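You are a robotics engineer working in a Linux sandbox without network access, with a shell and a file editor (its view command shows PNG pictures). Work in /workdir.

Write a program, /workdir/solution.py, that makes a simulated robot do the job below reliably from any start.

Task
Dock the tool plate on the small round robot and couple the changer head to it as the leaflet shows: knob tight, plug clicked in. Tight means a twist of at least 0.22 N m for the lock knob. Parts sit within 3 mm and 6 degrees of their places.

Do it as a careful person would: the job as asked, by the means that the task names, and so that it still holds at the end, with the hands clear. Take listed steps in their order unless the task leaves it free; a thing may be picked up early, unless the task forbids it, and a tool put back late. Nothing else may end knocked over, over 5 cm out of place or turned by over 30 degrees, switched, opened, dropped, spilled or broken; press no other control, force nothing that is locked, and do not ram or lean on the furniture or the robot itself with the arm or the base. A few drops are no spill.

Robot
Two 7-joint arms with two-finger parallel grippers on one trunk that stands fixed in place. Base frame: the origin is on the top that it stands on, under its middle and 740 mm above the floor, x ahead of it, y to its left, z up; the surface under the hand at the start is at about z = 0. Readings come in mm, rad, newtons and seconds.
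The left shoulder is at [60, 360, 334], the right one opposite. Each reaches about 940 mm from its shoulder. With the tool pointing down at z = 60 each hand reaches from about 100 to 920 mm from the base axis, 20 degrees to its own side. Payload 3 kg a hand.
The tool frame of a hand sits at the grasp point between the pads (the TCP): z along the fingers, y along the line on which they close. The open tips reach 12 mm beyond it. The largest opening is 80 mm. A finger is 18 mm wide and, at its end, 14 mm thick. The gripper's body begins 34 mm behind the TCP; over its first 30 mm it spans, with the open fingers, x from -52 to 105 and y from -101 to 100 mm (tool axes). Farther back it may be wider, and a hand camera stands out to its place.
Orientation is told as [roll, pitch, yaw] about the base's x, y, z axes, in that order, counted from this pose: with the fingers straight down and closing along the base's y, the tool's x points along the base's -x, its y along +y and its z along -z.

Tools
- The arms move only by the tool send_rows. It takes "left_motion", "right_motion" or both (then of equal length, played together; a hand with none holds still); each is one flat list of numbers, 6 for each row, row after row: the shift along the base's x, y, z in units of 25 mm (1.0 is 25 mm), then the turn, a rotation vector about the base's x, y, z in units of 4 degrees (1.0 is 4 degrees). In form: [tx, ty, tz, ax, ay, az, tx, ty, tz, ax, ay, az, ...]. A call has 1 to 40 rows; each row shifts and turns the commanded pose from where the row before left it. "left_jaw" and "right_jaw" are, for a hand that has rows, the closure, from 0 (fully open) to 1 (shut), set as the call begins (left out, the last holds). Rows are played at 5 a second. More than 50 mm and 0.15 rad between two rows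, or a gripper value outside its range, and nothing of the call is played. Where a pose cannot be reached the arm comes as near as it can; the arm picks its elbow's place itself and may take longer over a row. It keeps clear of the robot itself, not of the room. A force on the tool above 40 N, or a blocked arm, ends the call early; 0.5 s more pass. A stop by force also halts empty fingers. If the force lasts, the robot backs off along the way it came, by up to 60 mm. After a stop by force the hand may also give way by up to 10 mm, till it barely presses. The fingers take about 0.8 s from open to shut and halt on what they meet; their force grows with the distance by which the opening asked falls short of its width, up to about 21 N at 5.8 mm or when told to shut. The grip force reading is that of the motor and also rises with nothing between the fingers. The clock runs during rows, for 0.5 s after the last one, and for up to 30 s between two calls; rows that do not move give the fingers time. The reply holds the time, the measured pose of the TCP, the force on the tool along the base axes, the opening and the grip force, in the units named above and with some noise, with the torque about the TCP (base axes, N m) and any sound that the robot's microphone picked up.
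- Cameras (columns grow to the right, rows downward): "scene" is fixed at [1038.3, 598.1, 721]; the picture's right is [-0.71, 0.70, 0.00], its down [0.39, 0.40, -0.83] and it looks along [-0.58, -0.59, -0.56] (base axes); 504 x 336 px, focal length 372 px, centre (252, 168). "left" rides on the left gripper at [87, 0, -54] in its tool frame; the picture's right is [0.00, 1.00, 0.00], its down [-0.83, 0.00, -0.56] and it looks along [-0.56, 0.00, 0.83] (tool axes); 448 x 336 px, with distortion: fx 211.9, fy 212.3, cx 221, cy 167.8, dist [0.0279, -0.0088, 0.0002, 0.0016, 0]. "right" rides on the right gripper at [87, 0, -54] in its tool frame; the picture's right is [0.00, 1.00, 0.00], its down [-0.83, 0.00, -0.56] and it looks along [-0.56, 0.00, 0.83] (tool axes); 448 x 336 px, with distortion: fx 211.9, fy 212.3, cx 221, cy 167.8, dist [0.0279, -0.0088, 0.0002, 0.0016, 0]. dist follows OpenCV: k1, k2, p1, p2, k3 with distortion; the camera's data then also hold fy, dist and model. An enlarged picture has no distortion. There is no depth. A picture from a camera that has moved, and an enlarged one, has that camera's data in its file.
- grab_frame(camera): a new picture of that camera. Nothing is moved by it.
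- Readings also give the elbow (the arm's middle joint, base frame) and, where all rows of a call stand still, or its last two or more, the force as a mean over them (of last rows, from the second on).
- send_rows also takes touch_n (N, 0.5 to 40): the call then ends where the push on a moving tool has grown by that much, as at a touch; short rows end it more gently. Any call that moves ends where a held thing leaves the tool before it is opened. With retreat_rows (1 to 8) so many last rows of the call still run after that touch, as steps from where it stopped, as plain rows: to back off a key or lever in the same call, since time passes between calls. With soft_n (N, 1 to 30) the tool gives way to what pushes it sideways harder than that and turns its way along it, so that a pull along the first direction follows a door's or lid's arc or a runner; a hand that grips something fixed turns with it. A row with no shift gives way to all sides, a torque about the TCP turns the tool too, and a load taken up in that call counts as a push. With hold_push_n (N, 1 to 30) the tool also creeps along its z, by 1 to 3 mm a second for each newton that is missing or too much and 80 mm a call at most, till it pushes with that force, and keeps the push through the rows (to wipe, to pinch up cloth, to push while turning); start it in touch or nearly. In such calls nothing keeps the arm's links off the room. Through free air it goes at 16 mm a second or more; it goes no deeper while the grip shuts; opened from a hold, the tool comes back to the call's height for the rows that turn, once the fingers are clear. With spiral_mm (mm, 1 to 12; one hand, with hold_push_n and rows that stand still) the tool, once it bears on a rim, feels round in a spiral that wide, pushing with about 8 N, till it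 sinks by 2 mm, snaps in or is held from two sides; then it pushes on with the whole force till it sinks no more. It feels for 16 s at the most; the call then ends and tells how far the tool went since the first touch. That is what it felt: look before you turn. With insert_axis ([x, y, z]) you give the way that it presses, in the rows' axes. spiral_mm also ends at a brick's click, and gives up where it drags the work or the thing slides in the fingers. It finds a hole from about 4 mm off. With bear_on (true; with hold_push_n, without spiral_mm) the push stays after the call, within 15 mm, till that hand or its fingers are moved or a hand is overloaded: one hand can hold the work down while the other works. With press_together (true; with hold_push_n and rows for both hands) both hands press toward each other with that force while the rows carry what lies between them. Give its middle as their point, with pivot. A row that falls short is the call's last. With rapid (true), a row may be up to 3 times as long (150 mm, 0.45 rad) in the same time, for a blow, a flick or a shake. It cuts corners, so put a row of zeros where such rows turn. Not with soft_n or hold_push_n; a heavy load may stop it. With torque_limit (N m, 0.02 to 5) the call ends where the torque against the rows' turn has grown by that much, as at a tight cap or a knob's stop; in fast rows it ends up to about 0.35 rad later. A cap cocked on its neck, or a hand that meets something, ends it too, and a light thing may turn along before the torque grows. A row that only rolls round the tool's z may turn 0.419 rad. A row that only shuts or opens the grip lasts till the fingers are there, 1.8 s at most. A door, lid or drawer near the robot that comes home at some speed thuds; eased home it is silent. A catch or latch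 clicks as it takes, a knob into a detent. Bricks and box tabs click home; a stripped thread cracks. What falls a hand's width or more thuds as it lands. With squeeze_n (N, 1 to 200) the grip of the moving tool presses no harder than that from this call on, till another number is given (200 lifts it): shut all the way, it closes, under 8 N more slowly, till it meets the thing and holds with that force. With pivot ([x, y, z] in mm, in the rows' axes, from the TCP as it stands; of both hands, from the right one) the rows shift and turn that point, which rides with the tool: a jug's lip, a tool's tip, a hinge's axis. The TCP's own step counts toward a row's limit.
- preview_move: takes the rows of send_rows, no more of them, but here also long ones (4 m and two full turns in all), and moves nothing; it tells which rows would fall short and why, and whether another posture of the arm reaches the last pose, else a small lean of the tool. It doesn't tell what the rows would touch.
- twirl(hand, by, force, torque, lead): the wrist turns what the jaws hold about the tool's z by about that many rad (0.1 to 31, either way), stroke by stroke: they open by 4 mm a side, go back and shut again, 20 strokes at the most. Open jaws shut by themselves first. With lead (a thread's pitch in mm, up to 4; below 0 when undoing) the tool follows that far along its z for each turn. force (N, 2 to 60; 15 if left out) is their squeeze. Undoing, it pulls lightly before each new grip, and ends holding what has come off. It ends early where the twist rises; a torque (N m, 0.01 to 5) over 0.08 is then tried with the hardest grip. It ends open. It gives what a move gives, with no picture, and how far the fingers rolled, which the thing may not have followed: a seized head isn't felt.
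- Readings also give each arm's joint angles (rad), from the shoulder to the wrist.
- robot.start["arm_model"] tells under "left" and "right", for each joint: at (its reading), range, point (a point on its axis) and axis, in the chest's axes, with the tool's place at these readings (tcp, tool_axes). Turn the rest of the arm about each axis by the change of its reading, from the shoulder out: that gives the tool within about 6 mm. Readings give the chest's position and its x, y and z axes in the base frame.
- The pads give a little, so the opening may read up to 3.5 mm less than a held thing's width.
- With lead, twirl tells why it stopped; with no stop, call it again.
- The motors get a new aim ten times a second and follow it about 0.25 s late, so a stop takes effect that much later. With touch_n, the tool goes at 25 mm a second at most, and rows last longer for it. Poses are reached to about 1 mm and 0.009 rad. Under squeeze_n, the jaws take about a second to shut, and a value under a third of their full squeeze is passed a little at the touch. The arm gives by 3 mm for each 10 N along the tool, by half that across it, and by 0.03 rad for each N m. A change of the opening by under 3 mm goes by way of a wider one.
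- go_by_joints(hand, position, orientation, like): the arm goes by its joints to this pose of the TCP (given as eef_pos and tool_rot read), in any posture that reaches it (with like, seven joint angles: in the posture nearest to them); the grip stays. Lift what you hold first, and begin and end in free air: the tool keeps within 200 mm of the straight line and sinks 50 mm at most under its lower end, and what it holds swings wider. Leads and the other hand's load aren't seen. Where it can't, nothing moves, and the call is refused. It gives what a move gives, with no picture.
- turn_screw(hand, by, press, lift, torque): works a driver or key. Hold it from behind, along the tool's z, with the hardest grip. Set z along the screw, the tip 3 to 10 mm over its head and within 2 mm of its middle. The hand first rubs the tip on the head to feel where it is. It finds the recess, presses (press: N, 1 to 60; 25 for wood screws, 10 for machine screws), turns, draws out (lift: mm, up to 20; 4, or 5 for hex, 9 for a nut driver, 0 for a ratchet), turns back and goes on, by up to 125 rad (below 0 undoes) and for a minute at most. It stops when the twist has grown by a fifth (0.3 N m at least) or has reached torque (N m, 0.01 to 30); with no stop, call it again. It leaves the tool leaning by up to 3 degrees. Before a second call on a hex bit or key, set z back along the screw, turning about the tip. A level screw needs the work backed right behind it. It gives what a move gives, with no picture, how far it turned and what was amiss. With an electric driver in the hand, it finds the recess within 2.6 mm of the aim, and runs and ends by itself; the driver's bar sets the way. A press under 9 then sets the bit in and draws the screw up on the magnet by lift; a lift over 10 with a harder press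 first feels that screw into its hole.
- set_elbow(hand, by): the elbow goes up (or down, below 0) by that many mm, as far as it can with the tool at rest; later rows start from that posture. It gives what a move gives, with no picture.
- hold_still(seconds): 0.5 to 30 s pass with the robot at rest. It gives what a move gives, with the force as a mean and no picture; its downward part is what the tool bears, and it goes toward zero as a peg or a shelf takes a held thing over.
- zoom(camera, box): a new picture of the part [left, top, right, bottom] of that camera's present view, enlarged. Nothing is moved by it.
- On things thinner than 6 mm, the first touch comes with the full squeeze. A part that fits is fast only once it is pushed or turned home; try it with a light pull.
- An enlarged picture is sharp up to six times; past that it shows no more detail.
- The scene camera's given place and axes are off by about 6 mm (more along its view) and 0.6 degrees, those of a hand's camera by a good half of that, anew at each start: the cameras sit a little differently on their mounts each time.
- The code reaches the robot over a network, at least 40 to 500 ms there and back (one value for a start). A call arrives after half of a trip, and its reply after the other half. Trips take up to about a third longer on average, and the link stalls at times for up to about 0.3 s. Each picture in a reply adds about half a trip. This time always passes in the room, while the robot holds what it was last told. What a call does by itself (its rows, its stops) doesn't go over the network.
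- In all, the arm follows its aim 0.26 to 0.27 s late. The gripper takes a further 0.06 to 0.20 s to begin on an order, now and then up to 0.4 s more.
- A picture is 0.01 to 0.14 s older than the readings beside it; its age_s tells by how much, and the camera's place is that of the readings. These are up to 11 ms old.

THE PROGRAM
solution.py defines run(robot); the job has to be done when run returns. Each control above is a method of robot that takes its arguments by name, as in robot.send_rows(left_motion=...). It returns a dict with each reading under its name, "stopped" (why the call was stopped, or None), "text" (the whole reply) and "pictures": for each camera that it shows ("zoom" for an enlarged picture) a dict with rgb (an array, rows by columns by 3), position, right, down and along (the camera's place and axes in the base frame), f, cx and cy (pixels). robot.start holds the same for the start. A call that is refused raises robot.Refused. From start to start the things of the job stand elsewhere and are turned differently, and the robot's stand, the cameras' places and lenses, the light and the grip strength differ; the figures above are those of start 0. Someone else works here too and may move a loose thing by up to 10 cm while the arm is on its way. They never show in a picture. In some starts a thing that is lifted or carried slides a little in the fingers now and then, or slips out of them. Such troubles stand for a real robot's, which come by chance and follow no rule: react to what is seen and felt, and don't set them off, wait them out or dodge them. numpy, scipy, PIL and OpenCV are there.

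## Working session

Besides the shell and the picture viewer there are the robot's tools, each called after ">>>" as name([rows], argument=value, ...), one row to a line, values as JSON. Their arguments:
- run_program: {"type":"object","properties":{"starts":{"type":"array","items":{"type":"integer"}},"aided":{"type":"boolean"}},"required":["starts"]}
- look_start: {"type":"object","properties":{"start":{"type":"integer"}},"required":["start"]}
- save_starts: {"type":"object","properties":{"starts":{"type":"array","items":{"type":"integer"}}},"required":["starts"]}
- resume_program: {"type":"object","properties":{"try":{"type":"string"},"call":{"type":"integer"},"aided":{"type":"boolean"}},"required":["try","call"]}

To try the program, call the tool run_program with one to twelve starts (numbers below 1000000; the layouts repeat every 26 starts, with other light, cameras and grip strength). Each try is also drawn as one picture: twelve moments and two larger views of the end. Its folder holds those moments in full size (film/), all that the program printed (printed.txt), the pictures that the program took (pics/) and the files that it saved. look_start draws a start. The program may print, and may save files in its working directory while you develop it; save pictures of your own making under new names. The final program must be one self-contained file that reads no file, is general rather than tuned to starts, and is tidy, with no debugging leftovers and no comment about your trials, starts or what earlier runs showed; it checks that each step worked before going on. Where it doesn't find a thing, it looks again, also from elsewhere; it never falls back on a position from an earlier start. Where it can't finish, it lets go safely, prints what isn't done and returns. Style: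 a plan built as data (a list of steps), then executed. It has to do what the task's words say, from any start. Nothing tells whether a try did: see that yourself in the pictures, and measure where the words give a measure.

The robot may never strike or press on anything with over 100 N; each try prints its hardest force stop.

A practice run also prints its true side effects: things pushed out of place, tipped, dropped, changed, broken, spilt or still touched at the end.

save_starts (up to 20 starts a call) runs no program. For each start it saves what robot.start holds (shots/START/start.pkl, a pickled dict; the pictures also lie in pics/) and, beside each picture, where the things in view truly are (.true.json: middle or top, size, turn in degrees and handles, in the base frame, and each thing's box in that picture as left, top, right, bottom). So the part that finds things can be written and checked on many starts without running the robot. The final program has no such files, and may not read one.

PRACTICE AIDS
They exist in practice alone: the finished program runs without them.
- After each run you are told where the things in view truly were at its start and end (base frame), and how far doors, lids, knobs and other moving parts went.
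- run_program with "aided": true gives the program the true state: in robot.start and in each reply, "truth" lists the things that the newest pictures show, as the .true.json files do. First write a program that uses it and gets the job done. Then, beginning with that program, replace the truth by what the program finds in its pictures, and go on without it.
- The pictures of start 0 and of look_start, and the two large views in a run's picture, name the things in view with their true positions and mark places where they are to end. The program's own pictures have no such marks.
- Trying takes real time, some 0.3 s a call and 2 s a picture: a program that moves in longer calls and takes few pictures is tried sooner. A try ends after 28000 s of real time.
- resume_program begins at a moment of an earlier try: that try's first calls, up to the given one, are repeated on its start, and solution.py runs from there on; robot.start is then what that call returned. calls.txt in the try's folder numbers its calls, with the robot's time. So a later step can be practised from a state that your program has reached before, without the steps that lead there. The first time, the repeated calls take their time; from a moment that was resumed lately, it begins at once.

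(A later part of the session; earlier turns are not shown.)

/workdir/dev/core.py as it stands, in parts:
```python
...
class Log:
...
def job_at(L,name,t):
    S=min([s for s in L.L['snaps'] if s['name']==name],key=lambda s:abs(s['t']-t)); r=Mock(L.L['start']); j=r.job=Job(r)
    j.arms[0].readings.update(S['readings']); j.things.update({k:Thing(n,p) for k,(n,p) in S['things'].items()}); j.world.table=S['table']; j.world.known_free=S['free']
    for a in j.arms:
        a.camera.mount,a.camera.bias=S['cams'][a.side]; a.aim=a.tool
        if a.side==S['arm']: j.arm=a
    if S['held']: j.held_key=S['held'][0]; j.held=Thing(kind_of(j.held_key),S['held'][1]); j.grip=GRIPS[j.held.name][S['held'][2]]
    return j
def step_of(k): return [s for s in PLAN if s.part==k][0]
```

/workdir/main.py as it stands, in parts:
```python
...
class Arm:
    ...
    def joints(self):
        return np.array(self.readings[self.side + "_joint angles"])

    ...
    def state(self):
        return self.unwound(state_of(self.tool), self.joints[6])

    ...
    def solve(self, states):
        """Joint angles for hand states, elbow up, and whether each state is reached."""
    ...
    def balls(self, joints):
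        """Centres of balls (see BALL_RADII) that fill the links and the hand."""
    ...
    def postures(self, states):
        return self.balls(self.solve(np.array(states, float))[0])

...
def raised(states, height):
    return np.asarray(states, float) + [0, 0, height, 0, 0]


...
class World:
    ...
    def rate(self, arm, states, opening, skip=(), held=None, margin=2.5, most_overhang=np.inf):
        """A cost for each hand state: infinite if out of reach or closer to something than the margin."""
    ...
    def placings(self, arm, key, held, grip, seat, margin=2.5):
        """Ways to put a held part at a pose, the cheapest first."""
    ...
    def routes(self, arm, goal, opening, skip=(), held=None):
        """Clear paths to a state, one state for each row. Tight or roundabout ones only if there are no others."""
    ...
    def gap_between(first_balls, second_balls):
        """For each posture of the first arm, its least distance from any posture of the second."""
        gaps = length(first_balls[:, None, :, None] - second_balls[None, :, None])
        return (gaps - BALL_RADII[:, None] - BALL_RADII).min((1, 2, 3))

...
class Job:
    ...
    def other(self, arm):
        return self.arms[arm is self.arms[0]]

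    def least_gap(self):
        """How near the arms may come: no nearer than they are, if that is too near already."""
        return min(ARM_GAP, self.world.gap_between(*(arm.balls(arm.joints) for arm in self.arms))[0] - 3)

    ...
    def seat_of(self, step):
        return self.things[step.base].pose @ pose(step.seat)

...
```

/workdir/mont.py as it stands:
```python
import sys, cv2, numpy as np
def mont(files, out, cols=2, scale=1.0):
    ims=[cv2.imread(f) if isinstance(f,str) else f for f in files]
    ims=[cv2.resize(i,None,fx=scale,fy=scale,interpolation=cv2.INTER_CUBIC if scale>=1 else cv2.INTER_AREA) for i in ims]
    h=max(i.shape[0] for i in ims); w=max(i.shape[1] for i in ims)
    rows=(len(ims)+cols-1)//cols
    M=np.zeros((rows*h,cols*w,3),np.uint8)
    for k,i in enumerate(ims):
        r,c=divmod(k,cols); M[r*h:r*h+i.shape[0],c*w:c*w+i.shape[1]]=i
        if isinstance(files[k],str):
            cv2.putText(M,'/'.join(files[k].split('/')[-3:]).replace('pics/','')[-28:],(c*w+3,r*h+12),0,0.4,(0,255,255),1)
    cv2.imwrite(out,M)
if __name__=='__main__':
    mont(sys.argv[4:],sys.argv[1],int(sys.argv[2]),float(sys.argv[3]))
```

```bash
cd /workdir && sed -n 1,300p src/6_job.py
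```

```text
# ----------------------------------------------------------------------------------------- job

@dataclass(frozen=True)
class Step:
    """Bring a part to its seat on a base.

    `seat` is where its foot ends up, `depth` how far it sinks to get there, and `proud` how far
    above the seat it comes to rest before it is screwed or pressed home.
    """
    action: str
    part: str
    base: str
    seat: tuple
    depth: float
    proud: float = 0


PLAN = [
    Step("set_in", "blue post", "round robot", (-38, 0, 88), 12),
    Step("set_in", "orange post", "round robot", (38, 0, 88), 12),
    Step("set_in", "plate", "round robot", (0, 0, 124), 13),
    Step("set_in", "pin 1", "plate", (*PIN_HOLES[0], 4), 12),
    Step("set_in", "pin 2", "plate", (*PIN_HOLES[1], 4), 12),
    Step("set_in", "head", "plate", (0, 0, 16), 38),
    Step("screw_on", "knob", "head", (0, 0, 26), 12, proud=12),
    Step("click_in", "plug", "head", (64, 0, 16), 10, proud=4),
]
SEARCH_ORDER = ("holder", "plate", "head", "knob", "plug", "blue post", "orange post", "pin 1", "pin 2")
ATTEMPTS = 10
SURE = 0.5
THREAD_PITCH = 1.25
TIGHTENING_TWIST = 0.35


def kind_of(key):
    return key.rstrip(" 12")


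class Job:
    """Carries out the plan, checking each step by touch and by eye."""

    def __init__(self, robot):
        readings = dict(robot.start)
        self.arms = [Arm(robot, side, readings) for side in ("left", "right")]
        self.scene = Camera(robot, "scene")
        self.world = World(self.arms)
        self.things = self.world.things
        self.held = self.held_key = self.grip = None
        self.last_seen, self.on_thread = {}, False

    # Getting about.

    def travel(self, arm, goal, opening=None, onward=None):
        """Take a clear path to a state, from which another can be reached. False if there is none."""
        held = self.held if arm is self.arm else None
        for states in self.world.routes(arm, goal, opening or arm.opening, [self.held_key], held)[:2]:
            whole = states if onward is None else np.vstack([states, spaced([goal, onward], 30)[1:]])
            if self.make_room(arm, whole) and arm.can_play(whole):
                self.arm = arm
                self.follow(arm, states, opening)
                if length(arm.state[:3] - goal[:3]) > 10:
                    raise Trouble("the arm fell short of its goal")
                return True
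        return False

    def follow(self, arm, states, opening=None):
        """Play a path. Near the table's edge, lift the elbow before it strays and feel the way."""
        while len(states):
            count = self.world.rows_on_course(arm, states)
            if count < min(3, len(states)):
                arm.lift_elbow()
                count = max(self.world.rows_on_course(arm, states), 2)
            risky = self.world.overhang(arm.postures(states[:count])) > 2 * OVERHANG
            count = np.r_[risky != risky[0], True].argmax()
            self.checked(arm.play(states[:count], opening, **({"touch_n": 10} if risky[0] else {})))
            states = states[count:]
        self.world.note_free(arm.silhouette(OVERHANG + 5))

    def visit(self, viewpoints):
        """Go to the best viewpoint that can be got to. False if there is none."""
        return any(self.travel(choice.arm, choice.state, 80) for choice in viewpoints[:6])

    def approach(self, choices, height, opening=None):
        """Go to some height above the best choice that can be got to, and return that choice."""
        for choice in choices[:8]:
            if self.travel(choice.arm, raised(choice.state, height), choice.grip.opening if choice.grip else opening,
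                           choice.state):
                return choice
            self.world.failures.append(choice)
        return None

    def other(self, arm):
        return self.arms[arm is self.arms[0]]

    def least_gap(self):
        """How near the arms may come: no nearer than they are, if that is too near already."""
        return min(ARM_GAP, self.world.gap_between(*(arm.balls(arm.joints) for arm in self.arms))[0] - 3)

    def make_room(self, arm, states):
        """See that the other arm is clear of these states and, if it can be, of the way on to the work."""
        over_work = arm.unwound([[*self.centre[:2], 220, yaw, 0] for yaw in (0, 90, 180, 270)])
        onward = np.linspace(np.r_[states[-1, :2], 240, states[-1, 3:]], over_work[0], 5)
        idle, needed, wanted = self.other(arm), arm.postures(states), arm.postures([*onward, *over_work])
        clear, ample = (self.world.gap_between(idle.balls(idle.joints), balls)[0] > self.least_gap()
                        for balls in (needed, wanted))
        return (clear and ample) or self.park(idle, needed, wanted) or clear

    def park(self, arm, needed, wanted):
        """Take an empty hand out of the way of some postures of the other arm. False if there is no way out."""
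        other = self.other(arm)
        standing, least = other.balls(other.joints), self.least_gap()
        for choice in self.world.parkings(arm, needed, wanted)[:6]:
            for route in self.world.routes(arm, choice.state, arm.opening, [self.held_key]):
                if self.world.gap_between(arm.postures(route), standing).min() > least and arm.can_play(route):
                    self.follow(arm, route)
                    return True
        return False

    def holds(self):
        return abs(self.arm.opening - self.grip.width) < 4.5

    def checked(self, reply):
        if self.held and not self.holds():
            raise Trouble(f"the {self.held_key} has left the fingers")
        if reply["stopped"]:
            raise Trouble(reply["stopped"])

    def rise(self):
        self.checked(self.arm.shift(HOVER * UP, 20))

    # Looking.

    def prepare(self):
        """Find the round robot, survey the table round it, and tune both hand cameras on its rings."""
        self.things.clear()
        overviews = [self.scene.take(), *(arm.look() for arm in self.arms)]
        self.things["round robot"] = find_drum(overviews[0])
        self.world.note_free(overviews[0].eye[None])
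        for view in overviews:
            self.note_table(view)
        self.arm = min(self.arms, key=lambda arm: abs(length(self.centre - arm.shoulder * (1, 1, 0)) - 500))
        views = [view for azimuth in self.compass(4) for view in self.survey(azimuth)]
        self.note_leaflet(overviews + views)
        for arm in (self.arm, self.other(self.arm)):
            self.calibrate(arm)
        self.note_leaflet(views, self.things.get("leaflet"))
        for key in SEARCH_ORDER:
            self.things.update({key: part for part in self.sightings(key, views)[:1] if part.score > SURE})

    @property
    def centre(self):
        return self.things["round robot"].pose[:3, 3] * (1, 1, 0)

    def compass(self, count):
        """Directions all round, in an order that the wrist can follow without unwinding."""
        azimuths = [self.arm.unwound([*self.centre, 360 * i / count, 0])[3] for i in range(count)]
        return sorted(azimuths, key=lambda yaw: yaw * np.sign(np.mean(azimuths) - self.arm.state[3] + 1e-6))

    def panorama(self, viewpoints):
        """Two pictures side by side from the best of some viewpoints."""
        if not self.visit(viewpoints):
            return []
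        views = [self.arm.look_at_pixel((column, 0), 1.75) for column in (0, self.arm.camera.size[0])]
        for view in views:
            self.note_table(view)
        return views

    def survey(self, azimuth, radius=270, distance=480):
        """Pictures of the table, looking outward from the round robot."""
        return self.panorama(self.world.viewpoints(self.arms, self.arm, self.centre + radius * direction(azimuth), distance,
                                                   yaws=azimuth + np.array([0, -20, 20]), pitches=(0, 12, -12)))

    def note_table(self, view):
        """Widen the known table by what a picture shows of it, less the doubt that grows with distance."""
        for border in table_region(view):
            points = view.at_height(border[::4, 0], 0)
            doubt = 5 + 0.012 * length(points - view.eye) ** 2 / view.eye[2]
            points += doubt[:, None] * unit(self.centre - points)
            self.world.table = hull_of(self.world.table, points[doubt < 60, :2])

    def note_leaflet(self, views, known=None):
        others = self.world.others("leaflet")
        leaflet = refine(known, views, [10, 10, 0, 0, 0, 3], others, reaches=(8, 4)) if known else find_leaflet(views, others)
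        if leaflet:
            self.things["leaflet"] = leaflet

    def calibrate(self, arm):
        """Look at the rings from several sides to learn how the camera sits on the hand."""
        known, top = self.things["round robot"], self.centre + 100 * UP
        for distance in (300, 380, 250):
            if self.visit(self.world.viewpoints([arm], arm, top, distance, ["round robot"])):
                views = [arm.look(top, 150)]
                found = find_rings(self.centre, views[0])
                if found:
                    break
        else:
            raise Trouble("the round robot's rings are not to be seen")
        top = moved(found.pose, 100 * UP)
        for azimuth, distance, pitch in zip(self.compass(4), (150, 210, 150, 210), (0, 20, 20, 0)):
            if self.visit(self.world.viewpoints([arm], arm, top, distance, yaws=azimuth + np.array([0, -25, 25]),
                                                pitches=(pitch, pitch - 15))):
                views.append(arm.look(top, 65))
        found = tune_camera(found, views)
        if found.score < SURE:
            raise Trouble("the camera could not be tuned on the rings")
        if known.name == "drum":
            self.things["round robot"] = found
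        else:
            arm.set_bias(known.pose[:3, 3] - found.pose[:3, 3])

    def sightings(self, key, views, may_lie=False):
        """Where these pictures may show a part, the likeliest first."""
        found = [thing for view in views for thing in search(kind_of(key), view, self.world.others(key), may_lie)]
        return sorted(found, key=lambda thing: -thing.score)

    def forget(self, key):
        if key in self.things:
            self.last_seen[key] = self.things.pop(key).middle

    def outlooks(self, key):
        """Pictures from more and more places: where the part was last seen, then all round."""
        if key in self.last_seen:
            for distance, yaws in ((320, YAWS[::2]), (400, self.arm.state[3] + np.array([120, 150, 180, 210, 240]))):
                yield self.panorama(self.world.viewpoints(self.arms, self.arm, self.last_seen[key] * (1, 1, 0), distance,
                                                          ["round robot"], yaws))
        for count, radius, distance in ((4, 200, 480), (7, 170, 340), (7, 430, 400)):
            for azimuth in self.compass(count):
                if self.world.beyond(self.centre + radius * direction(azimuth), self.world.table) < 0:
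                    yield self.survey(azimuth, radius, distance)

    def guesses(self, step):
        """Where a missing part may be: in its seat if it was lost there, else where pictures suggest."""
        seat = self.seat_of(step) @ pose(step.proud * UP)
        if step.part in self.last_seen and length((self.last_seen[step.part] - seat[:3, 3])[:2]) < 15:
            yield Thing(kind_of(step.part), seat)
        tried = []
        for views in self.outlooks(step.part):
            for guess in self.sightings(step.part, views, may_lie=True):
                if guess.score > 0.33 and all(length(guess.middle - place) > 20 for place in tried):
                    tried.append(guess.middle)
                    yield guess

    def inspect(self, key, guess):
        """Take a close look at where a part may be, and note how it rests there. False if it is not there."""
        world = self.world.with_thing(key, guess)
        if not self.visit(world.viewpoints(self.arms, self.arm, guess.middle, 200, [key])):
            return False
        view = self.arm.look(guess.middle, min(guess.shape.radius, 70) + 30)
        found = self.sightings(key, [view], may_lie=True) + [judged(guess, view, self.world.others(key))]
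        best = max(found, key=lambda thing: thing.score)
        if best.score > SURE:
            self.things[key] = best
        return best.score > SURE

    def find(self, step):
        """Make sure that a part's place is known."""
        if step.part not in self.things and not any(self.inspect(step.part, guess) for guess in self.guesses(step)):
            raise Trouble(f"the {step.part} is not to be seen")

    def look_again(self, key):
        """Measure a loose part from close by, unless it is hidden. One that has gone is forgotten."""
        part, others = self.things[key], self.world.others(key)
        view = self.arm.look(part.middle, min(part.shape.radius, 70) + 22)
        if visible_share(part, view, others) > 0.3:
            part = self.things[key] = judged(slide(part, view, 14, others), view, others)
            if part.score < 0.45:
                self.forget(key)
                raise Trouble(f"the {key} is not where it was")
        return part

    def look_in_hand(self):
        """Measure how the held part lies in the fingers. Returns the picture."""
        tool = self.arm.tool
        part = self.held.at(tool @ self.held.pose)
        view = self.arm.look(part.middle, min(part.shape.radius, 40) + 18)
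        part = fit_in_hand(part, view, tool)
        if part.score < 0.25:
            raise Trouble(f"the {self.held_key} cannot be made out in the fingers")
        self.held = in_hand(part, tool)
        return view

    # Picking up and setting down.

    def seat_of(self, step):
        return self.things[step.base].pose @ pose(step.seat)

    def grasps(self, step, world):
        """A part that is to be screwed on has to be in line with the hand."""
        return world.grasps(step.part, self.seat_of(step), self.arm, 3 if step.action == "screw_on" else 90)

    def fetch(self, step):
        """Get the part into a grip from which it can be seated."""
        for turn in range(6):
            self.find(step)
            choices = self.grasps(step, self.world)
            choice = self.approach(choices, HOVER)
            if choice:
                self.pick(step.part, choice)
                if choice.direct:
```

```bash
cd /workdir && sed -n 301,570p src/6_job.py; cat dev/wrap.py dev/core.py tr.sh
```

```text
                    return
                self.set_down(step)
            elif not choices or turn > 1:
                self.push_clear(step)
        raise Trouble(f"no good grip on the {step.part}")

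    def pick(self, key, choice):
        arm, planned = self.arm, self.things[key]

        def grasp_on(part):
            state = state_of(part.pose @ inverse(planned.pose) @ tool_poses(choice.state)[0])
            return np.r_[state[:3], choice.state[3] + wrapped(state[3] - choice.state[3]), choice.state[4]]

        state = grasp_on(self.look_again(key))
        self.world.failures.append(choice)
        if not np.isfinite(self.world.rate(arm, state[None], choice.grip.opening, [key], margin=1.2)[0]):
            raise Trouble(f"the {key} stands too close to something for this grip")
        arm.settle(raised(state, HOVER - 8), 1.2)
        self.checked(arm.glide(state, 5, touch_n=6))
        part = self.look_again(key)
        state = grasp_on(part)
        if length(state[:2] - arm.state[:2]) > 7:
            raise Trouble(f"the {key} has moved")
        arm.settle(state, 0.7)
        arm.set_opening(0)
        if abs(arm.opening - choice.grip.width) > 4:
            arm.set_opening(choice.grip.opening)
            raise Trouble(f"the fingers did not close on the {key}")
        self.world.failures.pop()
        self.held, self.held_key, self.grip = in_hand(part, arm.tool), key, choice.grip
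        self.held.pose[1, 3] -= moved(self.held.pose, choice.grip.tips * UP)[1]
        self.rise()

    def bring(self, seat, height):
        """Carry the held part to that height above a pose. Returns the hand state for the pose itself, if any."""
        choice = self.approach(self.world.placings(self.arm, self.held_key, self.held, self.grip, seat, 0.3), height)
        return choice.state if choice else None

    def state_for(self, seat, like):
        """The hand state, near a given one, that puts the held part at a pose."""
        held, tool = self.held.pose, tool_poses(like)[0]
        seat = tool @ in_hand(self.held.at(seat), tool).pose
        state = state_of(seat @ inverse(held))
        state[3] = like[3] + wrapped(state[3] - like[3])
        state[:3] += seat[:3, 3] - (tool_poses(state)[0] @ held)[:3, 3]
        return state

    def foot_height(self):
        return (self.arm.tool @ self.held.pose)[2, 3]

    def let_go(self, at=None):
        self.things[self.held_key] = self.held.at(self.arm.tool @ self.held.pose if at is None else at)
        self.held = self.held_key = None
        self.arm.set_opening(min(self.grip.width + 12, 80))
        self.rise()

    def put_at(self, place):
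        """Set the held part down on the table at a pose. False if that cannot be reached."""
        state = self.bring(place, 30)
        if state is None:
            return False
        self.look_in_hand()
        state = self.state_for(place, state)
        self.checked(self.arm.glide(raised(state, 8), 10))
        self.arm.glide(raised(state, -4), 1.5, touch_n=3)
        self.let_go(place)
        return True

    def set_down(self, step):
        """Put the held part on a free spot of the table, where it can be gripped better."""
        key, fallbacks = self.held_key, []
        for place in self.world.free_places(key):
            if self.world.placings(self.arm, key, self.held, self.grip, place, 0.3):
                later = self.grasps(step, self.world.with_thing(key, self.held.at(place)))
                if later and later[0].direct and self.put_at(place):
                    return
                fallbacks += [place] * bool(later)
        if not any(self.put_at(place) for place in fallbacks[:6]):
            raise Trouble(f"no place to set the {key} down")

    def push_clear(self, step):
        """Slide a part that has no room round it for the hand."""
        key, part = step.part, self.things[step.part]
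        topples = part.name in ROUND_PARTS and part.name != "knob" and upright(part)
        choice = None if topples else self.approach(self.world.pushes(key, self.seat_of(step), self.arm), HOVER, 0.1)
        if choice is None:
            self.forget(key)
            raise Trouble(f"the {key} is out of reach")
        self.world.failures.append(choice)
        self.checked(self.arm.glide(choice.state, 5, touch_n=6))
        self.arm.shift(choice.shift, 4, touch_n=15)
        self.things[key] = part.at(pose((self.arm.state[:3] - choice.state[:3] - choice.slack) * (1, 1, 0)) @ part.pose)
        self.arm.shift(-4 * unit(choice.shift), 4)
        self.rise()
        if not self.inspect(key, self.things[key]):
            self.forget(key)

    # Seating.

    def line_up(self, step):
        """Bring the part just above its seat. Returns the hand state that would seat it."""
        if not self.held:
            self.fetch(step)
        state = self.bring(self.seat_of(step), step.depth + 22)
        if state is None:
            self.set_down(step)
            raise Trouble(f"the {step.part} has to be gripped anew")
        self.checked(self.arm.glide(raised(state, step.depth + 11), 8, touch_n=5))
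        view = self.look_in_hand()
        self.adjust(step.base, view, [self.held.at(self.arm.tool @ self.held.pose)])
        state = self.state_for(self.seat_of(step), state)
        self.checked(self.arm.glide(raised(state, step.depth + 4), 8, touch_n=5))
        self.arm.settle(raised(state, step.depth + 4))
        return state

    def adjust(self, key, view, hiding=()):
        """Correct a seated thing's place by a picture, if that shows it well."""
        others = [*self.world.others(key, self.held_key), *hiding]
        thing = self.things[key]
        if len(outline(thing, view, others)[0]) > 45:
            found = refine(thing, [view], [0.7, 0.7, 0, 0, 0, 0.4], others, reaches=(5, 3, 2))
            if found.score > SURE:
                self.things[key] = found

    def lower(self, step, state, force):
        """Lower the part till it comes to rest, feeling for the hole if need be."""
        level = self.seat_of(step)[2, 3] + step.proud
        self.arm.shift((state[2] + step.proud - 4 - self.arm.state[2]) * UP, 2, touch_n=force)
        if self.foot_height() > level + 1.6:
            self.arm.play([self.arm.commanded] * 3, hold_push_n=12, spiral_mm=3, insert_axis=[0, 0, -1])
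        if not self.holds():
            raise Trouble(f"the {step.part} has left the fingers")
        if self.foot_height() > level + 1.6:
            raise Trouble(f"the {step.part} stops {self.foot_height() - level:.0f} mm short")

    def set_in(self, step):
        state = self.line_up(step)
        self.lower(step, state, 8)
        self.arm.settle(np.r_[state[:2], self.arm.state[2] + 0.5, state[3:]], 0.6)
        self.let_go()
        self.confirm(step)

    def screw_on(self, step):
        """Start the knob on the stud and turn it till the twist is reached with the knob down on the head."""
        if not self.on_thread:
            self.lower(step, self.line_up(step), 4)
            self.things[step.part], self.held, self.held_key = self.held.at(self.seat_of(step)), None, None
            self.on_thread = True
        else:
            self.return_to_knob(step)
        arm, axis, tight = self.arm, self.seat_of(step)[:3, 3] + (GRIPS["knob"][0].tips + FINGER_TIP[2]) * UP, False
        for _ in range(5):
            reply = arm.call("twirl", hand=arm.side, by=25, lead=THREAD_PITCH, torque=TIGHTENING_TWIST)
            arm.trust_readings(1.0)
            tight = "rose to the torque" in (reply["stopped"] or "")
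            if reply["stopped"]:
                break
            arm.settle(np.r_[axis[:2], max(arm.state[2], axis[2]), arm.state[3], 0], 0.8)
        excess = self.feel_top(self.things[step.part])
        if not tight or abs(excess) > 1.8:
            self.on_thread = -3 < excess < step.proud - 2.5
            if not self.on_thread:
                self.forget(step.part)
            raise Trouble(f"the knob is not tight; its top is {excess:.1f} mm above its place")

    def return_to_knob(self, step):
        choices = [choice for choice in self.grasps(step, self.world) if choice.state[4] == 0]
        choice = self.approach(choices, HOVER)
        if choice is None:
            raise Trouble("the knob is out of reach")
        self.checked(self.arm.glide(raised(choice.state, 3), 5, touch_n=6))

    def feel_top(self, part):
        """How much higher than expected shut fingers find a part's top."""
        arm, top = self.arm, part.skin[:, 2].max()
        state = np.r_[part.middle[:2], top + FINGER_TIP[2], arm.state[3], 0]
        self.checked(arm.glide(raised(state, 18), 10))
        arm.set_opening(8)
        arm.glide(raised(state, -5), 1.5, touch_n=3)
        excess = arm.state[2] - state[2]
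        self.rise()
        return excess

    def click_in(self, step):
        """Press the plug home, a little harder each time, till it is heard to click or stands a light pull."""
        state, arm = self.line_up(step), self.arm
        self.lower(step, state, 6)
        for force in (15, 22, 30):
            reply = arm.glide(raised(state, -force / 3), 1, touch_n=force)
            heard = any(sound in reply["text"] for sound in ("snap", "click"))
            if heard:
                break
        arm.glide(np.r_[state[:2], max(arm.state[2], state[2] - 0.5), state[3:]], 2)
        if not heard:
            if not arm.shift(5 * UP, 0.5, touch_n=2.5)["stopped"]:
                raise Trouble("the plug did not click in")
            arm.glide(state, 1, touch_n=6)
        self.let_go()
        self.confirm(step)

    def confirm(self, step):
        """See that a part sits in its seat, looking from elsewhere too before doubting it."""
        key, seat = step.part, self.seat_of(step)
        part, others = Thing(kind_of(key), seat), self.world.others(key)
        for yaw in (None, 90, -90):
            if yaw is not None:
                self.visit(self.world.viewpoints([self.arm], self.arm, part.middle, 190, [key],
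                                                 self.arm.state[3] + yaw + np.array([0, -30, 30, 180])))
            view = self.arm.look(part.middle, min(part.shape.radius, 60) + 15)
            found = judged(part, view, others, [1.5, 1.5, 0, 0, 0, 0 if part.name in ROUND_PARTS else 1.5])
            if found.score > 0.3 and length(found.pose[:2, 3] - seat[:2, 3]) < 2.5:
                self.things[key] = found
                return
        self.forget(key)
        raise Trouble(f"the {key} does not sit in its place")

    # The whole job.

    def recover(self):
        """After trouble: note a part that has left the fingers, and get the hand up and clear."""
        arm = self.arm
        if self.held and not self.holds():
            self.things[self.held_key] = self.held.at(arm.tool @ self.held.pose)
            self.forget(self.held_key)
            self.held = self.held_key = None
        cramped = not np.isfinite(self.world.rate(arm, arm.state[None], arm.opening, [self.held_key], self.held, 20)[0])
        if cramped or arm.state[2] < 65:
            arm.shift(HOVER * UP, 10, touch_n=15)

    def attempt(self, label, action, *arguments, tries=ATTEMPTS):
        """Do something, recovering from trouble and trying again. False if it never works."""
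        self.world.failures.clear()
        for turn in range(tries):
            try:
                if turn:
                    self.recover()
                action(*arguments)
                return True
            except Trouble as trouble:
                print(f"{label}: {trouble}")
        return False

    def stand_back(self):
        """Put down whatever is still held, and take both hands away from the work."""
        self.recover()
        if self.held and not any(self.put_at(place) for place in self.world.free_places(self.held_key)[:12]):
            self.arm.shift(-self.arm.state[2] * UP, 5, touch_n=4)
            self.let_go()
        other = self.other(self.arm)
        if "round robot" in self.things and not self.park(self.arm, *[other.balls(other.joints)] * 2):
            self.rise()


def run(robot):
    job, remaining = Job(robot), list(PLAN)
    try:
        if job.attempt("survey", job.prepare, tries=3):
            while remaining and job.attempt(remaining[0].part, getattr(job, remaining[0].action), remaining[0]):
                print(f"{remaining.pop(0).part}: done")
    finally:
        job.attempt("hands clear", job.stand_back, tries=2)
        print("Not done: " + ", ".join(step.part for step in remaining) if remaining else "The job is done.")

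# ======================= DEV WRAPPER
import pickle, time, traceback
LOG=dict(views=[],snaps=[],moves=[]); T0=time.time(); LOGF=open('dev.txt','w'); CUR={}
def dprint(*a):
    t=CUR['job'].arms[0].readings['time_s'] if 'job' in CUR else 0
    print('%6.1f'%t,*a,file=LOGF,flush=True)
class Spy:
    def __init__(s,r): s._r=r; s.start=r.start; s.Refused=r.Refused; s.truth=r.start.get('truth')
    def __getattr__(s,n):
        f=getattr(s._r,n)
        def g(**k):
            r=f(**k)
            if n=='zoom':
                j=CUR['job']; h=k['camera']; a=[a for a in j.arms if a.side==h]
                LOG['views'].append(dict(cam=h,pic=r['pictures']['zoom'],truth=r.get('truth'),tag='/'.join(STACK[-3:]),tool=a[0].tool if a else None,opening=a[0].opening if a else None,mount=a[0].camera.mount.copy() if a else np.zeros(6),bias=a[0].camera.bias.copy() if a else np.zeros(3),things={k:(t.name,t.pose.copy()) for k,t in j.things.items()},held=(j.held_key,j.held.pose.copy()) if j.held else None))
                dprint('      pic',len(LOG['views'])-1,h)
            elif n=='preview_move':
                if 'fall short' in r['text']: dprint('      preview:',r['text'][:230].replace('\n',' '))
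            else:
                h='left' if ('left_motion' in k or k.get('hand')=='left') else 'right'
                LOG['moves'].append((n,h,k,{a:b for a,b in r.items() if a not in ('pictures','truth')}))
                extra=[l for l in r['text'].split('\n') if not l.startswith(('left_','right_','chest','time_s','stopped','left joints','right joints'))]
                dprint('     ',n[:5],h[0],len(k.get(h+'_motion',[]))//6,{a:(round(b,2) if isinstance(b,float) else b) for a,b in k.items() if 'motion' not in a},r[h+'_eef_pos'],np.degrees(r[h+'_tool_rot']).round(1).tolist(),'F',r[h+'_force'],'w',r[h+'_gripper_width'],'q',np.round(r[h+'_joint angles'],1).tolist() if n!='send_rows' or len(k.get(h+'_motion',[]))>60 else '','TOUCH' if 'changed by as much' in (r['stopped'] or '') else (r['stopped'] or '').replace('stopped in ','')[:130],str(extra)[:300] if extra else '')
            return r
        return g
STACK=[]
def brief(x):
    if isinstance(x,Thing): return '%s@%s y%.1f t%.1f s%.2f'%(x.name,x.pose[:3,3].round(1).tolist(),heading(x.pose[:2,0]),angle_between(x.pose[:3,2],UP),x.score)
    if isinstance(x,Step): return x.part
    if isinstance(x,Arm): return x.side
    if isinstance(x,Choice): return '%s c%.0f %s w%s d%s'%(x.arm.side,x.cost,x.state.round().tolist(),x.grip and x.grip.width,x.direct)
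    if isinstance(x,(str,int,float)): return x
    return ''
def traced(name):
    f=getattr(Job,name)
    def g(self,*a,**k):
        CUR['job']=self; STACK.append(name); dprint(' '*len(STACK)+name,*[brief(x) for x in a]); c0=time.process_time()
        rd=self.arms[0].readings
        LOG['snaps'].append(dict(name=name,t=rd['time_s'],args=[brief(x) for x in a],readings={k:v for k,v in rd.items() if k not in ('pictures','truth','arm_model','text')},things={k:(t.name,t.pose.copy()) for k,t in self.things.items()},held=(self.held_key,self.held.pose.copy(),GRIPS[self.held.name].index(self.grip)) if self.held else None,table=self.world.table,free=self.world.known_free,arm=self.arm.side,cams={x.side:(x.camera.mount.copy(),x.camera.bias.copy()) for x in self.arms}))
        try:
            r=f(self,*a,**k); note=''
            if name=='look_in_hand': note='%s lean %.1f'%(brief(self.held),lean(self.held))
            if name=='calibrate': note='%s mount %s bias %s'%(brief(self.things['round robot']),a[0].camera.mount.round(2),a[0].camera.bias.round(2))
            if name=='look_again': note=brief(r)
            if name=='adjust': note=brief(self.things[a[0]])
            if name=='confirm': note='%s seat %s'%(brief(self.things[a[0].part]),self.seat_of(a[0])[:3,3].round(1))
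            if name=='lower': note='foot %.1f seat %.1f'%(self.foot_height(),self.seat_of(a[0])[2,3])
            if name=='prepare': note='; '.join(brief(self.things[k]) if k in self.things else k+' MISSING' for k in SEARCH_ORDER)
            if name=='inspect': note=brief(self.things[a[0]]) if r else 'NOT THERE'
            if name=='feel_top': note='%.2f'%r
            if name=='approach': note=brief(r) if r else 'NONE of %d'%len(a[0])
            if name=='note_leaflet': note=brief(self.things.get('leaflet'))
            if note or time.process_time()-c0>3: dprint(' '*len(STACK)+'=>',name,note,'cpu %.1f'%(time.process_time()-c0))
            return r
        except Trouble as t:
            dprint(' '*len(STACK)+'TROUBLE',name,t); raise
        finally: STACK.pop()
    setattr(Job,name,g)
for n in 'prepare survey note_leaflet calibrate inspect approach feel_top stand_back park find look_again look_in_hand fetch pick set_down push_clear line_up adjust lower set_in screw_on click_in confirm recover let_go carry_out'.split(): 
    if hasattr(Job,n): traced(n)
_run=run
def run(robot):
    try: _run(Spy(robot))
    except Exception: dprint(traceback.format_exc()); print(traceback.format_exc()[-200:])
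    finally:
        LOG['start']=robot.start; pickle.dump(LOG,open('log.pkl','wb')); print('real %.0f s cpu %.0f s from %s'%(time.time()-T0,time.process_time(),time.strftime('%H:%M:%S',time.gmtime(T0))))
import glob,pickle,json,time,sys
sys.path.insert(0,'/workdir')
for f in sorted(glob.glob('/workdir/src/*.py')): exec(compile(open(f).read(),f,'exec'))
from mont import mont
def overlay(view,things,others=(),k=2,crop=None,label=None):
    im=cv2.resize(view.rgb[...,::-1].astype(np.uint8),None,fx=k,fy=k,interpolation=cv2.INTER_CUBIC)
    for t in things:
        _,px,_=outline(t,view,[o for o in list(others)+list(things) if o is not t])
        for u in px: cv2.circle(im,(int(((u[0]+.5)*k-.5)*16),int(((u[1]+.5)*k-.5)*16)),12,(0,255,0) if 'plug' not in t.name else (255,0,255),-1,cv2.LINE_AA,4)
    if crop is not None:
        c=(view.project(things[0].middle)*k).astype(int); im=cv2.getRectSubPix(im,(2*crop,2*crop),(float(c[0]),float(c[1])))
    if label: cv2.putText(im,label,(4,16),0,.5,(0,255,255),1)
    return im
def tp(l):
    T=np.eye(4); T[:3,:3]=l['R']; T[:3,3]=l['p']; return T
exec(open('/workdir/dev/truth.py').read())
class LR:
    def __init__(s,start): s.start=start
class Log:
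    def __init__(s,run):
        s.dir='/workdir/runs/'+run; s.L=pickle.load(open(s.dir+'/log.pkl','rb')); s.r=LR(s.L['start'])
        s.cams={c:Camera(s.r,c) for c in ('scene','left','right')}; s.V=s.L['views']
    def view(s,i,own=True):
        v=s.V[i]; c=s.cams[v['cam']]
        if own: c=copy.copy(c); c.mount=v['mount'].copy(); c.bias=v['bias'].copy()
        hand=Thing('hand',v['tool'],hand_shape(round(v['opening']),False)) if v['tool'] is not None else None
        return View(v['pic'],c,hand)
    def things(s,i): return {k:Thing(n,p) for k,(n,p) in s.V[i]['things'].items()}
    def held(s,i):
        v=s.V[i]; return Thing(kind_of(v['held'][0]),v['tool']@v['held'][1]) if v['held'] else None
    def truth(s,i): return true_things([s.V[i]['truth']])
def brief(x):
    return '%s@%s y%.1f t%.1f s%.2f'%(x.name,x.pose[:3,3].round(1).tolist(),heading(x.pose[:2,0]),angle_between(x.pose[:3,2],UP),x.score)
def show(ims,out='v/a.png',cols=3):
    h=max(i.shape[0] for i in ims); w=max(i.shape[1] for i in ims); rows=(len(ims)+cols-1)//cols
    M=np.zeros((rows*h,cols*w,3),np.uint8)
    for n,i in enumerate(ims): M[n//cols*h:n//cols*h+i.shape[0],n%cols*w:n%cols*w+i.shape[1]]=i
    cv2.imwrite('/workdir/'+out,M)
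class Mock:
    """kinematic stand-in: rows are played exactly"""
    class Refused(Exception): pass
    def __init__(s,start): s.start=start; s.job=None
    def preview_move(s,**k): return {'text':''}
    def send_rows(s,**k):
        h='left' if 'left_motion' in k else 'right'; arm=[a for a in s.job.arms if a.side==h][0]; T=arm.aim.copy()
        for r in np.reshape(k[h+'_motion'],(-1,6)): T[:3,3]+=25*r[:3]; T[:3,:3]=Rotation.from_rotvec(4*r[3:],degrees=True).as_matrix()@T[:3,:3]
        st=arm.unwound(state_of(T),arm.joints[6]+np.radians(np.reshape(k[h+'_motion'],(-1,6))[:,5].sum()*4)*arm.roll_sign); q=arm.solve(st[None])[0][0]
        print('   move',h,len(k[h+'_motion'])//6,st.round().tolist())
        out={h+'_eef_pos':T[:3,3]-arm.camera.bias,h+'_tool_rot':Rotation.from_matrix((T@TOOL_DOWN)[:3,:3]).as_euler('xyz'),h+'_joint angles':q,'stopped':None,'text':''}
        if h+'_jaw' in k: out[h+'_gripper_width']=80*(1-k[h+'_jaw'])
        return out
def job_at(L,name,t):
    S=min([s for s in L.L['snaps'] if s['name']==name],key=lambda s:abs(s['t']-t)); r=Mock(L.L['start']); j=r.job=Job(r)
    j.arms[0].readings.update(S['readings']); j.things.update({k:Thing(n,p) for k,(n,p) in S['things'].items()}); j.world.table=S['table']; j.world.known_free=S['free']
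    for a in j.arms:
        a.camera.mount,a.camera.bias=S['cams'][a.side]; a.aim=a.tool
        if a.side==S['arm']: j.arm=a
    if S['held']: j.held_key=S['held'][0]; j.held=Thing(kind_of(j.held_key),S['held'][1]); j.grip=GRIPS[j.held.name][S['held'][2]]
    return j
def step_of(k): return [s for s in PLAN if s.part==k][0]
#!/bin/bash
# usage: tr.sh run_start [from] [to]
awk -v a=${2:-0} -v b=${3:-99999} '/Traceback/{exit} $1+0>=a && $1+0<=b' runs/$1/dev.txt | sed -E "s/send_ //; s/ \{\}//; s/(left|right)_jaw/jaw/; s/'//g; s/ +/ /g; s/ q *$//" | cut -c1-${W:-200}
```

```bash
cd /workdir && ls runs/013_start7 | head; grep -n -E "TROUBLE|set_down|=>" runs/013_start7/dev.txt | awk -F: '{print $2}' | cut -c1-170 | sed -n 1,200p | awk '$1>300' | head -50
```

```text
calls.txt
dev.txt
film
film.png
log.pkl
pics
printed.txt
solution.py
 303.4     => approach left c37 [415.0, -366.0, 38.0, -45.0, -15.0] w8 dTrue cpu 8.8
 303.4      => look_again plate@[413.9, -366.9, 0.0] y90.2 t0.0 s0.78 cpu 0.3
 307.7      => look_again plate@[414.2, -367.3, 0.0] y90.3 t0.0 s0.68 cpu 0.1
 312.8    => fetch  cpu 37.5
 319.6    => approach left c2 [340.0, -85.0, 162.0, -180.0, -15.0] wNone dTrue cpu 0.7
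 320.8    => look_in_hand plate@[11.4, 0.9, 36.0] y46.0 t165.1 s0.81 lean 14.9 cpu 1.1
 320.8    => adjust round robot@[339.6, -85.9, 0.0] y-45.2 t0.0 s0.95 cpu 0.1
 326.1   => line_up  cpu 39.4
 329.1   => lower foot 124.4 seat 124.0 cpu 0.0
 334.7   => confirm plate@[339.3, -86.0, 124.0] y-45.4 t0.0 s0.83 seat [339.6 -85.9 124. ] cpu 0.2
 334.7  => set_in  cpu 39.7
 334.7     => approach NONE of 29 cpu 7.8
 334.7     => approach NONE of 29 cpu 8.9
 379.1     => approach right c77 [78.0, 208.0, 30.0, -45.0, 43.0] w12 dTrue cpu 9.8
 379.1      => look_again pin@[76.4, 210.6, 0.0] y0.0 t0.0 s0.71 cpu 0.1
 384.1      => look_again pin@[76.4, 210.4, 0.0] y0.0 t0.0 s0.89 cpu 0.1
 392.2    => fetch  cpu 36.6
 401.8    => approach right c20 [336.0, -62.0, 158.0, -60.0, 43.0] wNone dTrue cpu 4.9
 403.0    => look_in_hand pin@[-19.5, 0.6, 22.1] y180.0 t136.8 s0.82 lean 43.2 cpu 0.5
 403.0    => adjust plate@[339.9, -85.7, 124.0] y-45.2 t0.0 s0.84 cpu 0.1
 405.9   => line_up  cpu 42.3
 408.8   => lower foot 128.4 seat 128.0 cpu 0.0
 414.2   => confirm pin@[337.1, -61.0, 128.0] y-45.2 t0.0 s0.62 seat [336.5 -61.  128. ] cpu 0.2
 414.2  => set_in  cpu 42.5
 430.8     => approach left c51 [45.0, -130.0, 29.0, -210.0, -15.0] w12 dTrue cpu 3.0
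 430.8      => look_again pin@[46.4, -130.0, -0.0] y0.0 t0.0 s0.73 cpu 0.1
 434.9      => look_again pin@[47.2, -130.3, -0.0] y0.0 t0.0 s0.63 cpu 0.2
 438.9    => fetch  cpu 6.0
 438.9    => approach NONE of 13 cpu 5.5
 438.9    set_down pin 2
 438.9     => approach NONE of 10 cpu 22.4
 438.9     => approach NONE of 14 cpu 23.7
 438.9     => approach NONE of 2 cpu 5.8
 438.9     => approach NONE of 13 cpu 16.4
 438.9     => approach NONE of 1 cpu 0.3
 438.9     => approach NONE of 10 cpu 22.4
 438.9     => approach NONE of 14 cpu 25.7
 438.9     => approach NONE of 2 cpu 3.1
 438.9     => approach NONE of 13 cpu 16.0
 438.9     => approach NONE of 1 cpu 0.4
 438.9    TROUBLE set_down no place to set the pin 2 down
 438.9   TROUBLE line_up no place to set the pin 2 down
 438.9  TROUBLE set_in no place to set the pin 2 down
 471.8    => approach NONE of 13 cpu 12.1
 471.8    set_down pin 2
 471.8     => approach NONE of 10 cpu 22.0
 471.8     => approach NONE of 14 cpu 22.9
 471.8     => approach NONE of 2 cpu 5.3
 471.8     => approach NONE of 13 cpu 18.1
 471.8     => approach NONE of 1 cpu 0.3
```

```bash
cd /workdir && ./tr.sh 013_start7 414 440 | head -50; cat > dev/a15.py <<'E'
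exec(open('/workdir/dev/core.py').read())
L=Log('013_start7'); j=job_at(L,'set_down',438.9)
arm=j.arm; print(arm.side,arm.state.round(),arm.joints.round(2),'other',j.other(arm).state.round())
step=step_of('pin 2')
ch=j.world.placings(arm,'pin 2',j.held,j.grip,j.seat_of(step),0.3)
for c in ch[:3]:
    goal=raised(c.state,34)
    t=time.process_time(); rs=j.world.routes(arm,goal,arm.opening,['pin 2'],j.held); print(c.cost,c.state.round(),len(rs),time.process_time()-t)
    for r in rs[:1]:
        idle=j.other(arm)
        print('gap',j.world.gap_between(idle.balls(idle.joints),arm.postures(r)),j.least_gap())
print('rate here',j.world.rate(arm,arm.state[None],arm.opening,['pin 2'],j.held,1))
for z in range(0,300,30): print(z,j.world.rate(arm,raised(arm.state,z)[None],arm.opening,['pin 2'],j.held,1),arm.solve(raised(arm.state,z)[None])[0].round(2))
print(arm.limits.round(2))
E
python3 dev/a15.py
```

```text
 414.2 confirm pin 1
 414.2 pic 42 right
 414.2 => confirm pin@[337.1, -61.0, 128.0] y-45.2 t0.0 s0.62 seat [336.5 -61. 128. ] cpu 0.2
 414.2 => set_in cpu 42.5
 414.2 set_in pin 2
 414.2 line_up pin 2
 414.2 fetch pin 2
 414.2 find pin 2
 414.2 approach 55
 414.2 park right 
 414.2 park right 
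 414.2 park right 
 414.2 park right 
 414.2 park right 
 414.2 r 14 [475.7, -119.1, 470.0] [0.1, 0.1, 30.1] F [0.4, 0.5, 0.3] w 24.2 q [0.0, -0.3, 0.4, 2.0, 0.1, 1.4, -0.1] 
 423.6 set_e l 0 {hand: left, by: 80} [476.1, 119.2, 329.7] [-0.1, 0.0, -120.2] F [0.1, 0.8, 0.0] w 20.2 q [-1.9, 0.3, 2.4, 2.3, -0.2, 1.1, -1.4] [left hand out of reach, approached as far as the arm 
 424.9 l 2 {jaw: 0.6} [410.2, 81.9, 291.2] [0.0, -2.2, -134.1] F [0.0, 0.8, -0.2] w 32.5
 426.1 set_e l 0 {hand: left, by: 80} [410.7, 81.3, 291.5] [-0.1, -2.3, -134.0] F [-0.4, -0.7, -0.1] w 32.5 q [-2.1, 0.3, 2.8, 2.5, -0.1, 0.9, -1.6] [left hand out of reach, approached as far as the a
 427.6 l 11 {jaw: 0.6} [44.0, -130.2, 83.2] [-0.1, -15.2, 150.0] F [-0.3, 0.9, -0.2] w 32.5 q [-1.0, -0.4, 2.6, 2.3, 0.7, 0.8, -2.6] 
 430.8 => approach left c51 [45.0, -130.0, 29.0, -210.0, -15.0] w12 dTrue cpu 3.0
 430.8 pick pin 2 left c51 [45.0, -130.0, 29.0, -210.0, -15.0] w12 dTrue
 430.8 look_again pin 2
 430.8 pic 43 left
 430.8 => look_again pin@[46.4, -130.0, -0.0] y0.0 t0.0 s0.73 cpu 0.1
 430.8 l 1 [46.5, -130.0, 76.8] [0.0, -15.3, 150.0] F [0.3, 0.9, -1.4] w 32.5
 432.1 l 10 {touch_n: 6} [46.3, -129.8, 29.1] [-0.2, -14.8, 150.1] F [0.6, -0.3, -0.3] w 32.5
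 434.9 look_again pin 2
 434.9 pic 44 left
 434.9 => look_again pin@[47.2, -130.3, -0.0] y0.0 t0.0 s0.63 cpu 0.2
 434.9 l 1 [47.4, -129.7, 29.2] [-0.2, -14.8, 150.1] F [-0.3, 0.5, 0.2] w 32.5
 436.2 l 3 {jaw: 1.0} [47.3, -129.7, 29.1] [-0.2, -14.8, 150.1] F [-0.2, -0.1, -0.1] w 11.2
 437.6 l 3 [46.9, -130.2, 84.8] [0.2, -14.7, 150.0] F [0.3, -0.8, -0.6] w 11.2
 438.9 => fetch cpu 6.0
 438.9 approach 34
 438.9 park right 
 438.9 park right 
 438.9 park right 
 438.9 park right 
 438.9 park right 
 438.9 park right 
 438.9 park right 
 438.9 park right 
 438.9 => approach NONE of 13 cpu 5.5
 438.9 set_down pin 2
 438.9 approach 30
 438.9 park right 
 438.9 park right 
 438.9 park right 
 438.9 park right 
 438.9 park right 
left [  47. -130.   85. -210.  -15.] [-0.99 -0.42  2.56  2.29  0.69  0.75 -2.64] other [ 475. -120.  470.   30.    0.]
15.647569480675 [ 365.  -89.  157. -165.  -15.] 1 0.59388525
gap [-52.98314623] 17.736871325840667
15.733753437487668 [ 365.  -90.  157. -150.  -15.] 1 0.5869529309999999
gap [-50.42545586] 17.736871325840667
16.062125675363816 [ 364.  -89.  157. -180.  -15.] 1 0.588396243
gap [-56.49203774] 17.736871325840667
rate here [1.59510346]
0 [1.59510346] [[ 1.55  0.34  0.    2.32  0.37  0.65 -2.42]]
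30 [0.] [[ 1.55  0.27  0.    2.33  0.34  0.71 -2.39]]
60 [0.] [[ 1.54  0.2   0.    2.33  0.31  0.78 -2.36]]
90 [0.] [[ 1.54  0.14  0.    2.32  0.29  0.84 -2.34]]
120 [0.] [[ 1.54  0.08  0.    2.3   0.28  0.91 -2.31]]
150 [0.] [[ 1.53  0.03  0.    2.28  0.26  0.99 -2.29]]
180 [0.] [[ 1.53 -0.01  0.    2.25  0.25  1.06 -2.27]]
210 [0.] [[ 1.52 -0.05  0.    2.21  0.24  1.13 -2.26]]
240 [0.] [[ 1.52 -0.08  0.    2.17  0.23  1.21 -2.24]]
270 [0.] [[ 1.52 -0.11  0.    2.12  0.22  1.28 -2.23]]
[[-2.86  2.86]
 [-1.73  1.73]
 [-2.86  2.86]
 [ 0.1   3.04]
 [-2.86  2.86]
 [-0.58  3.12]
 [-3.65  2.08]]
```

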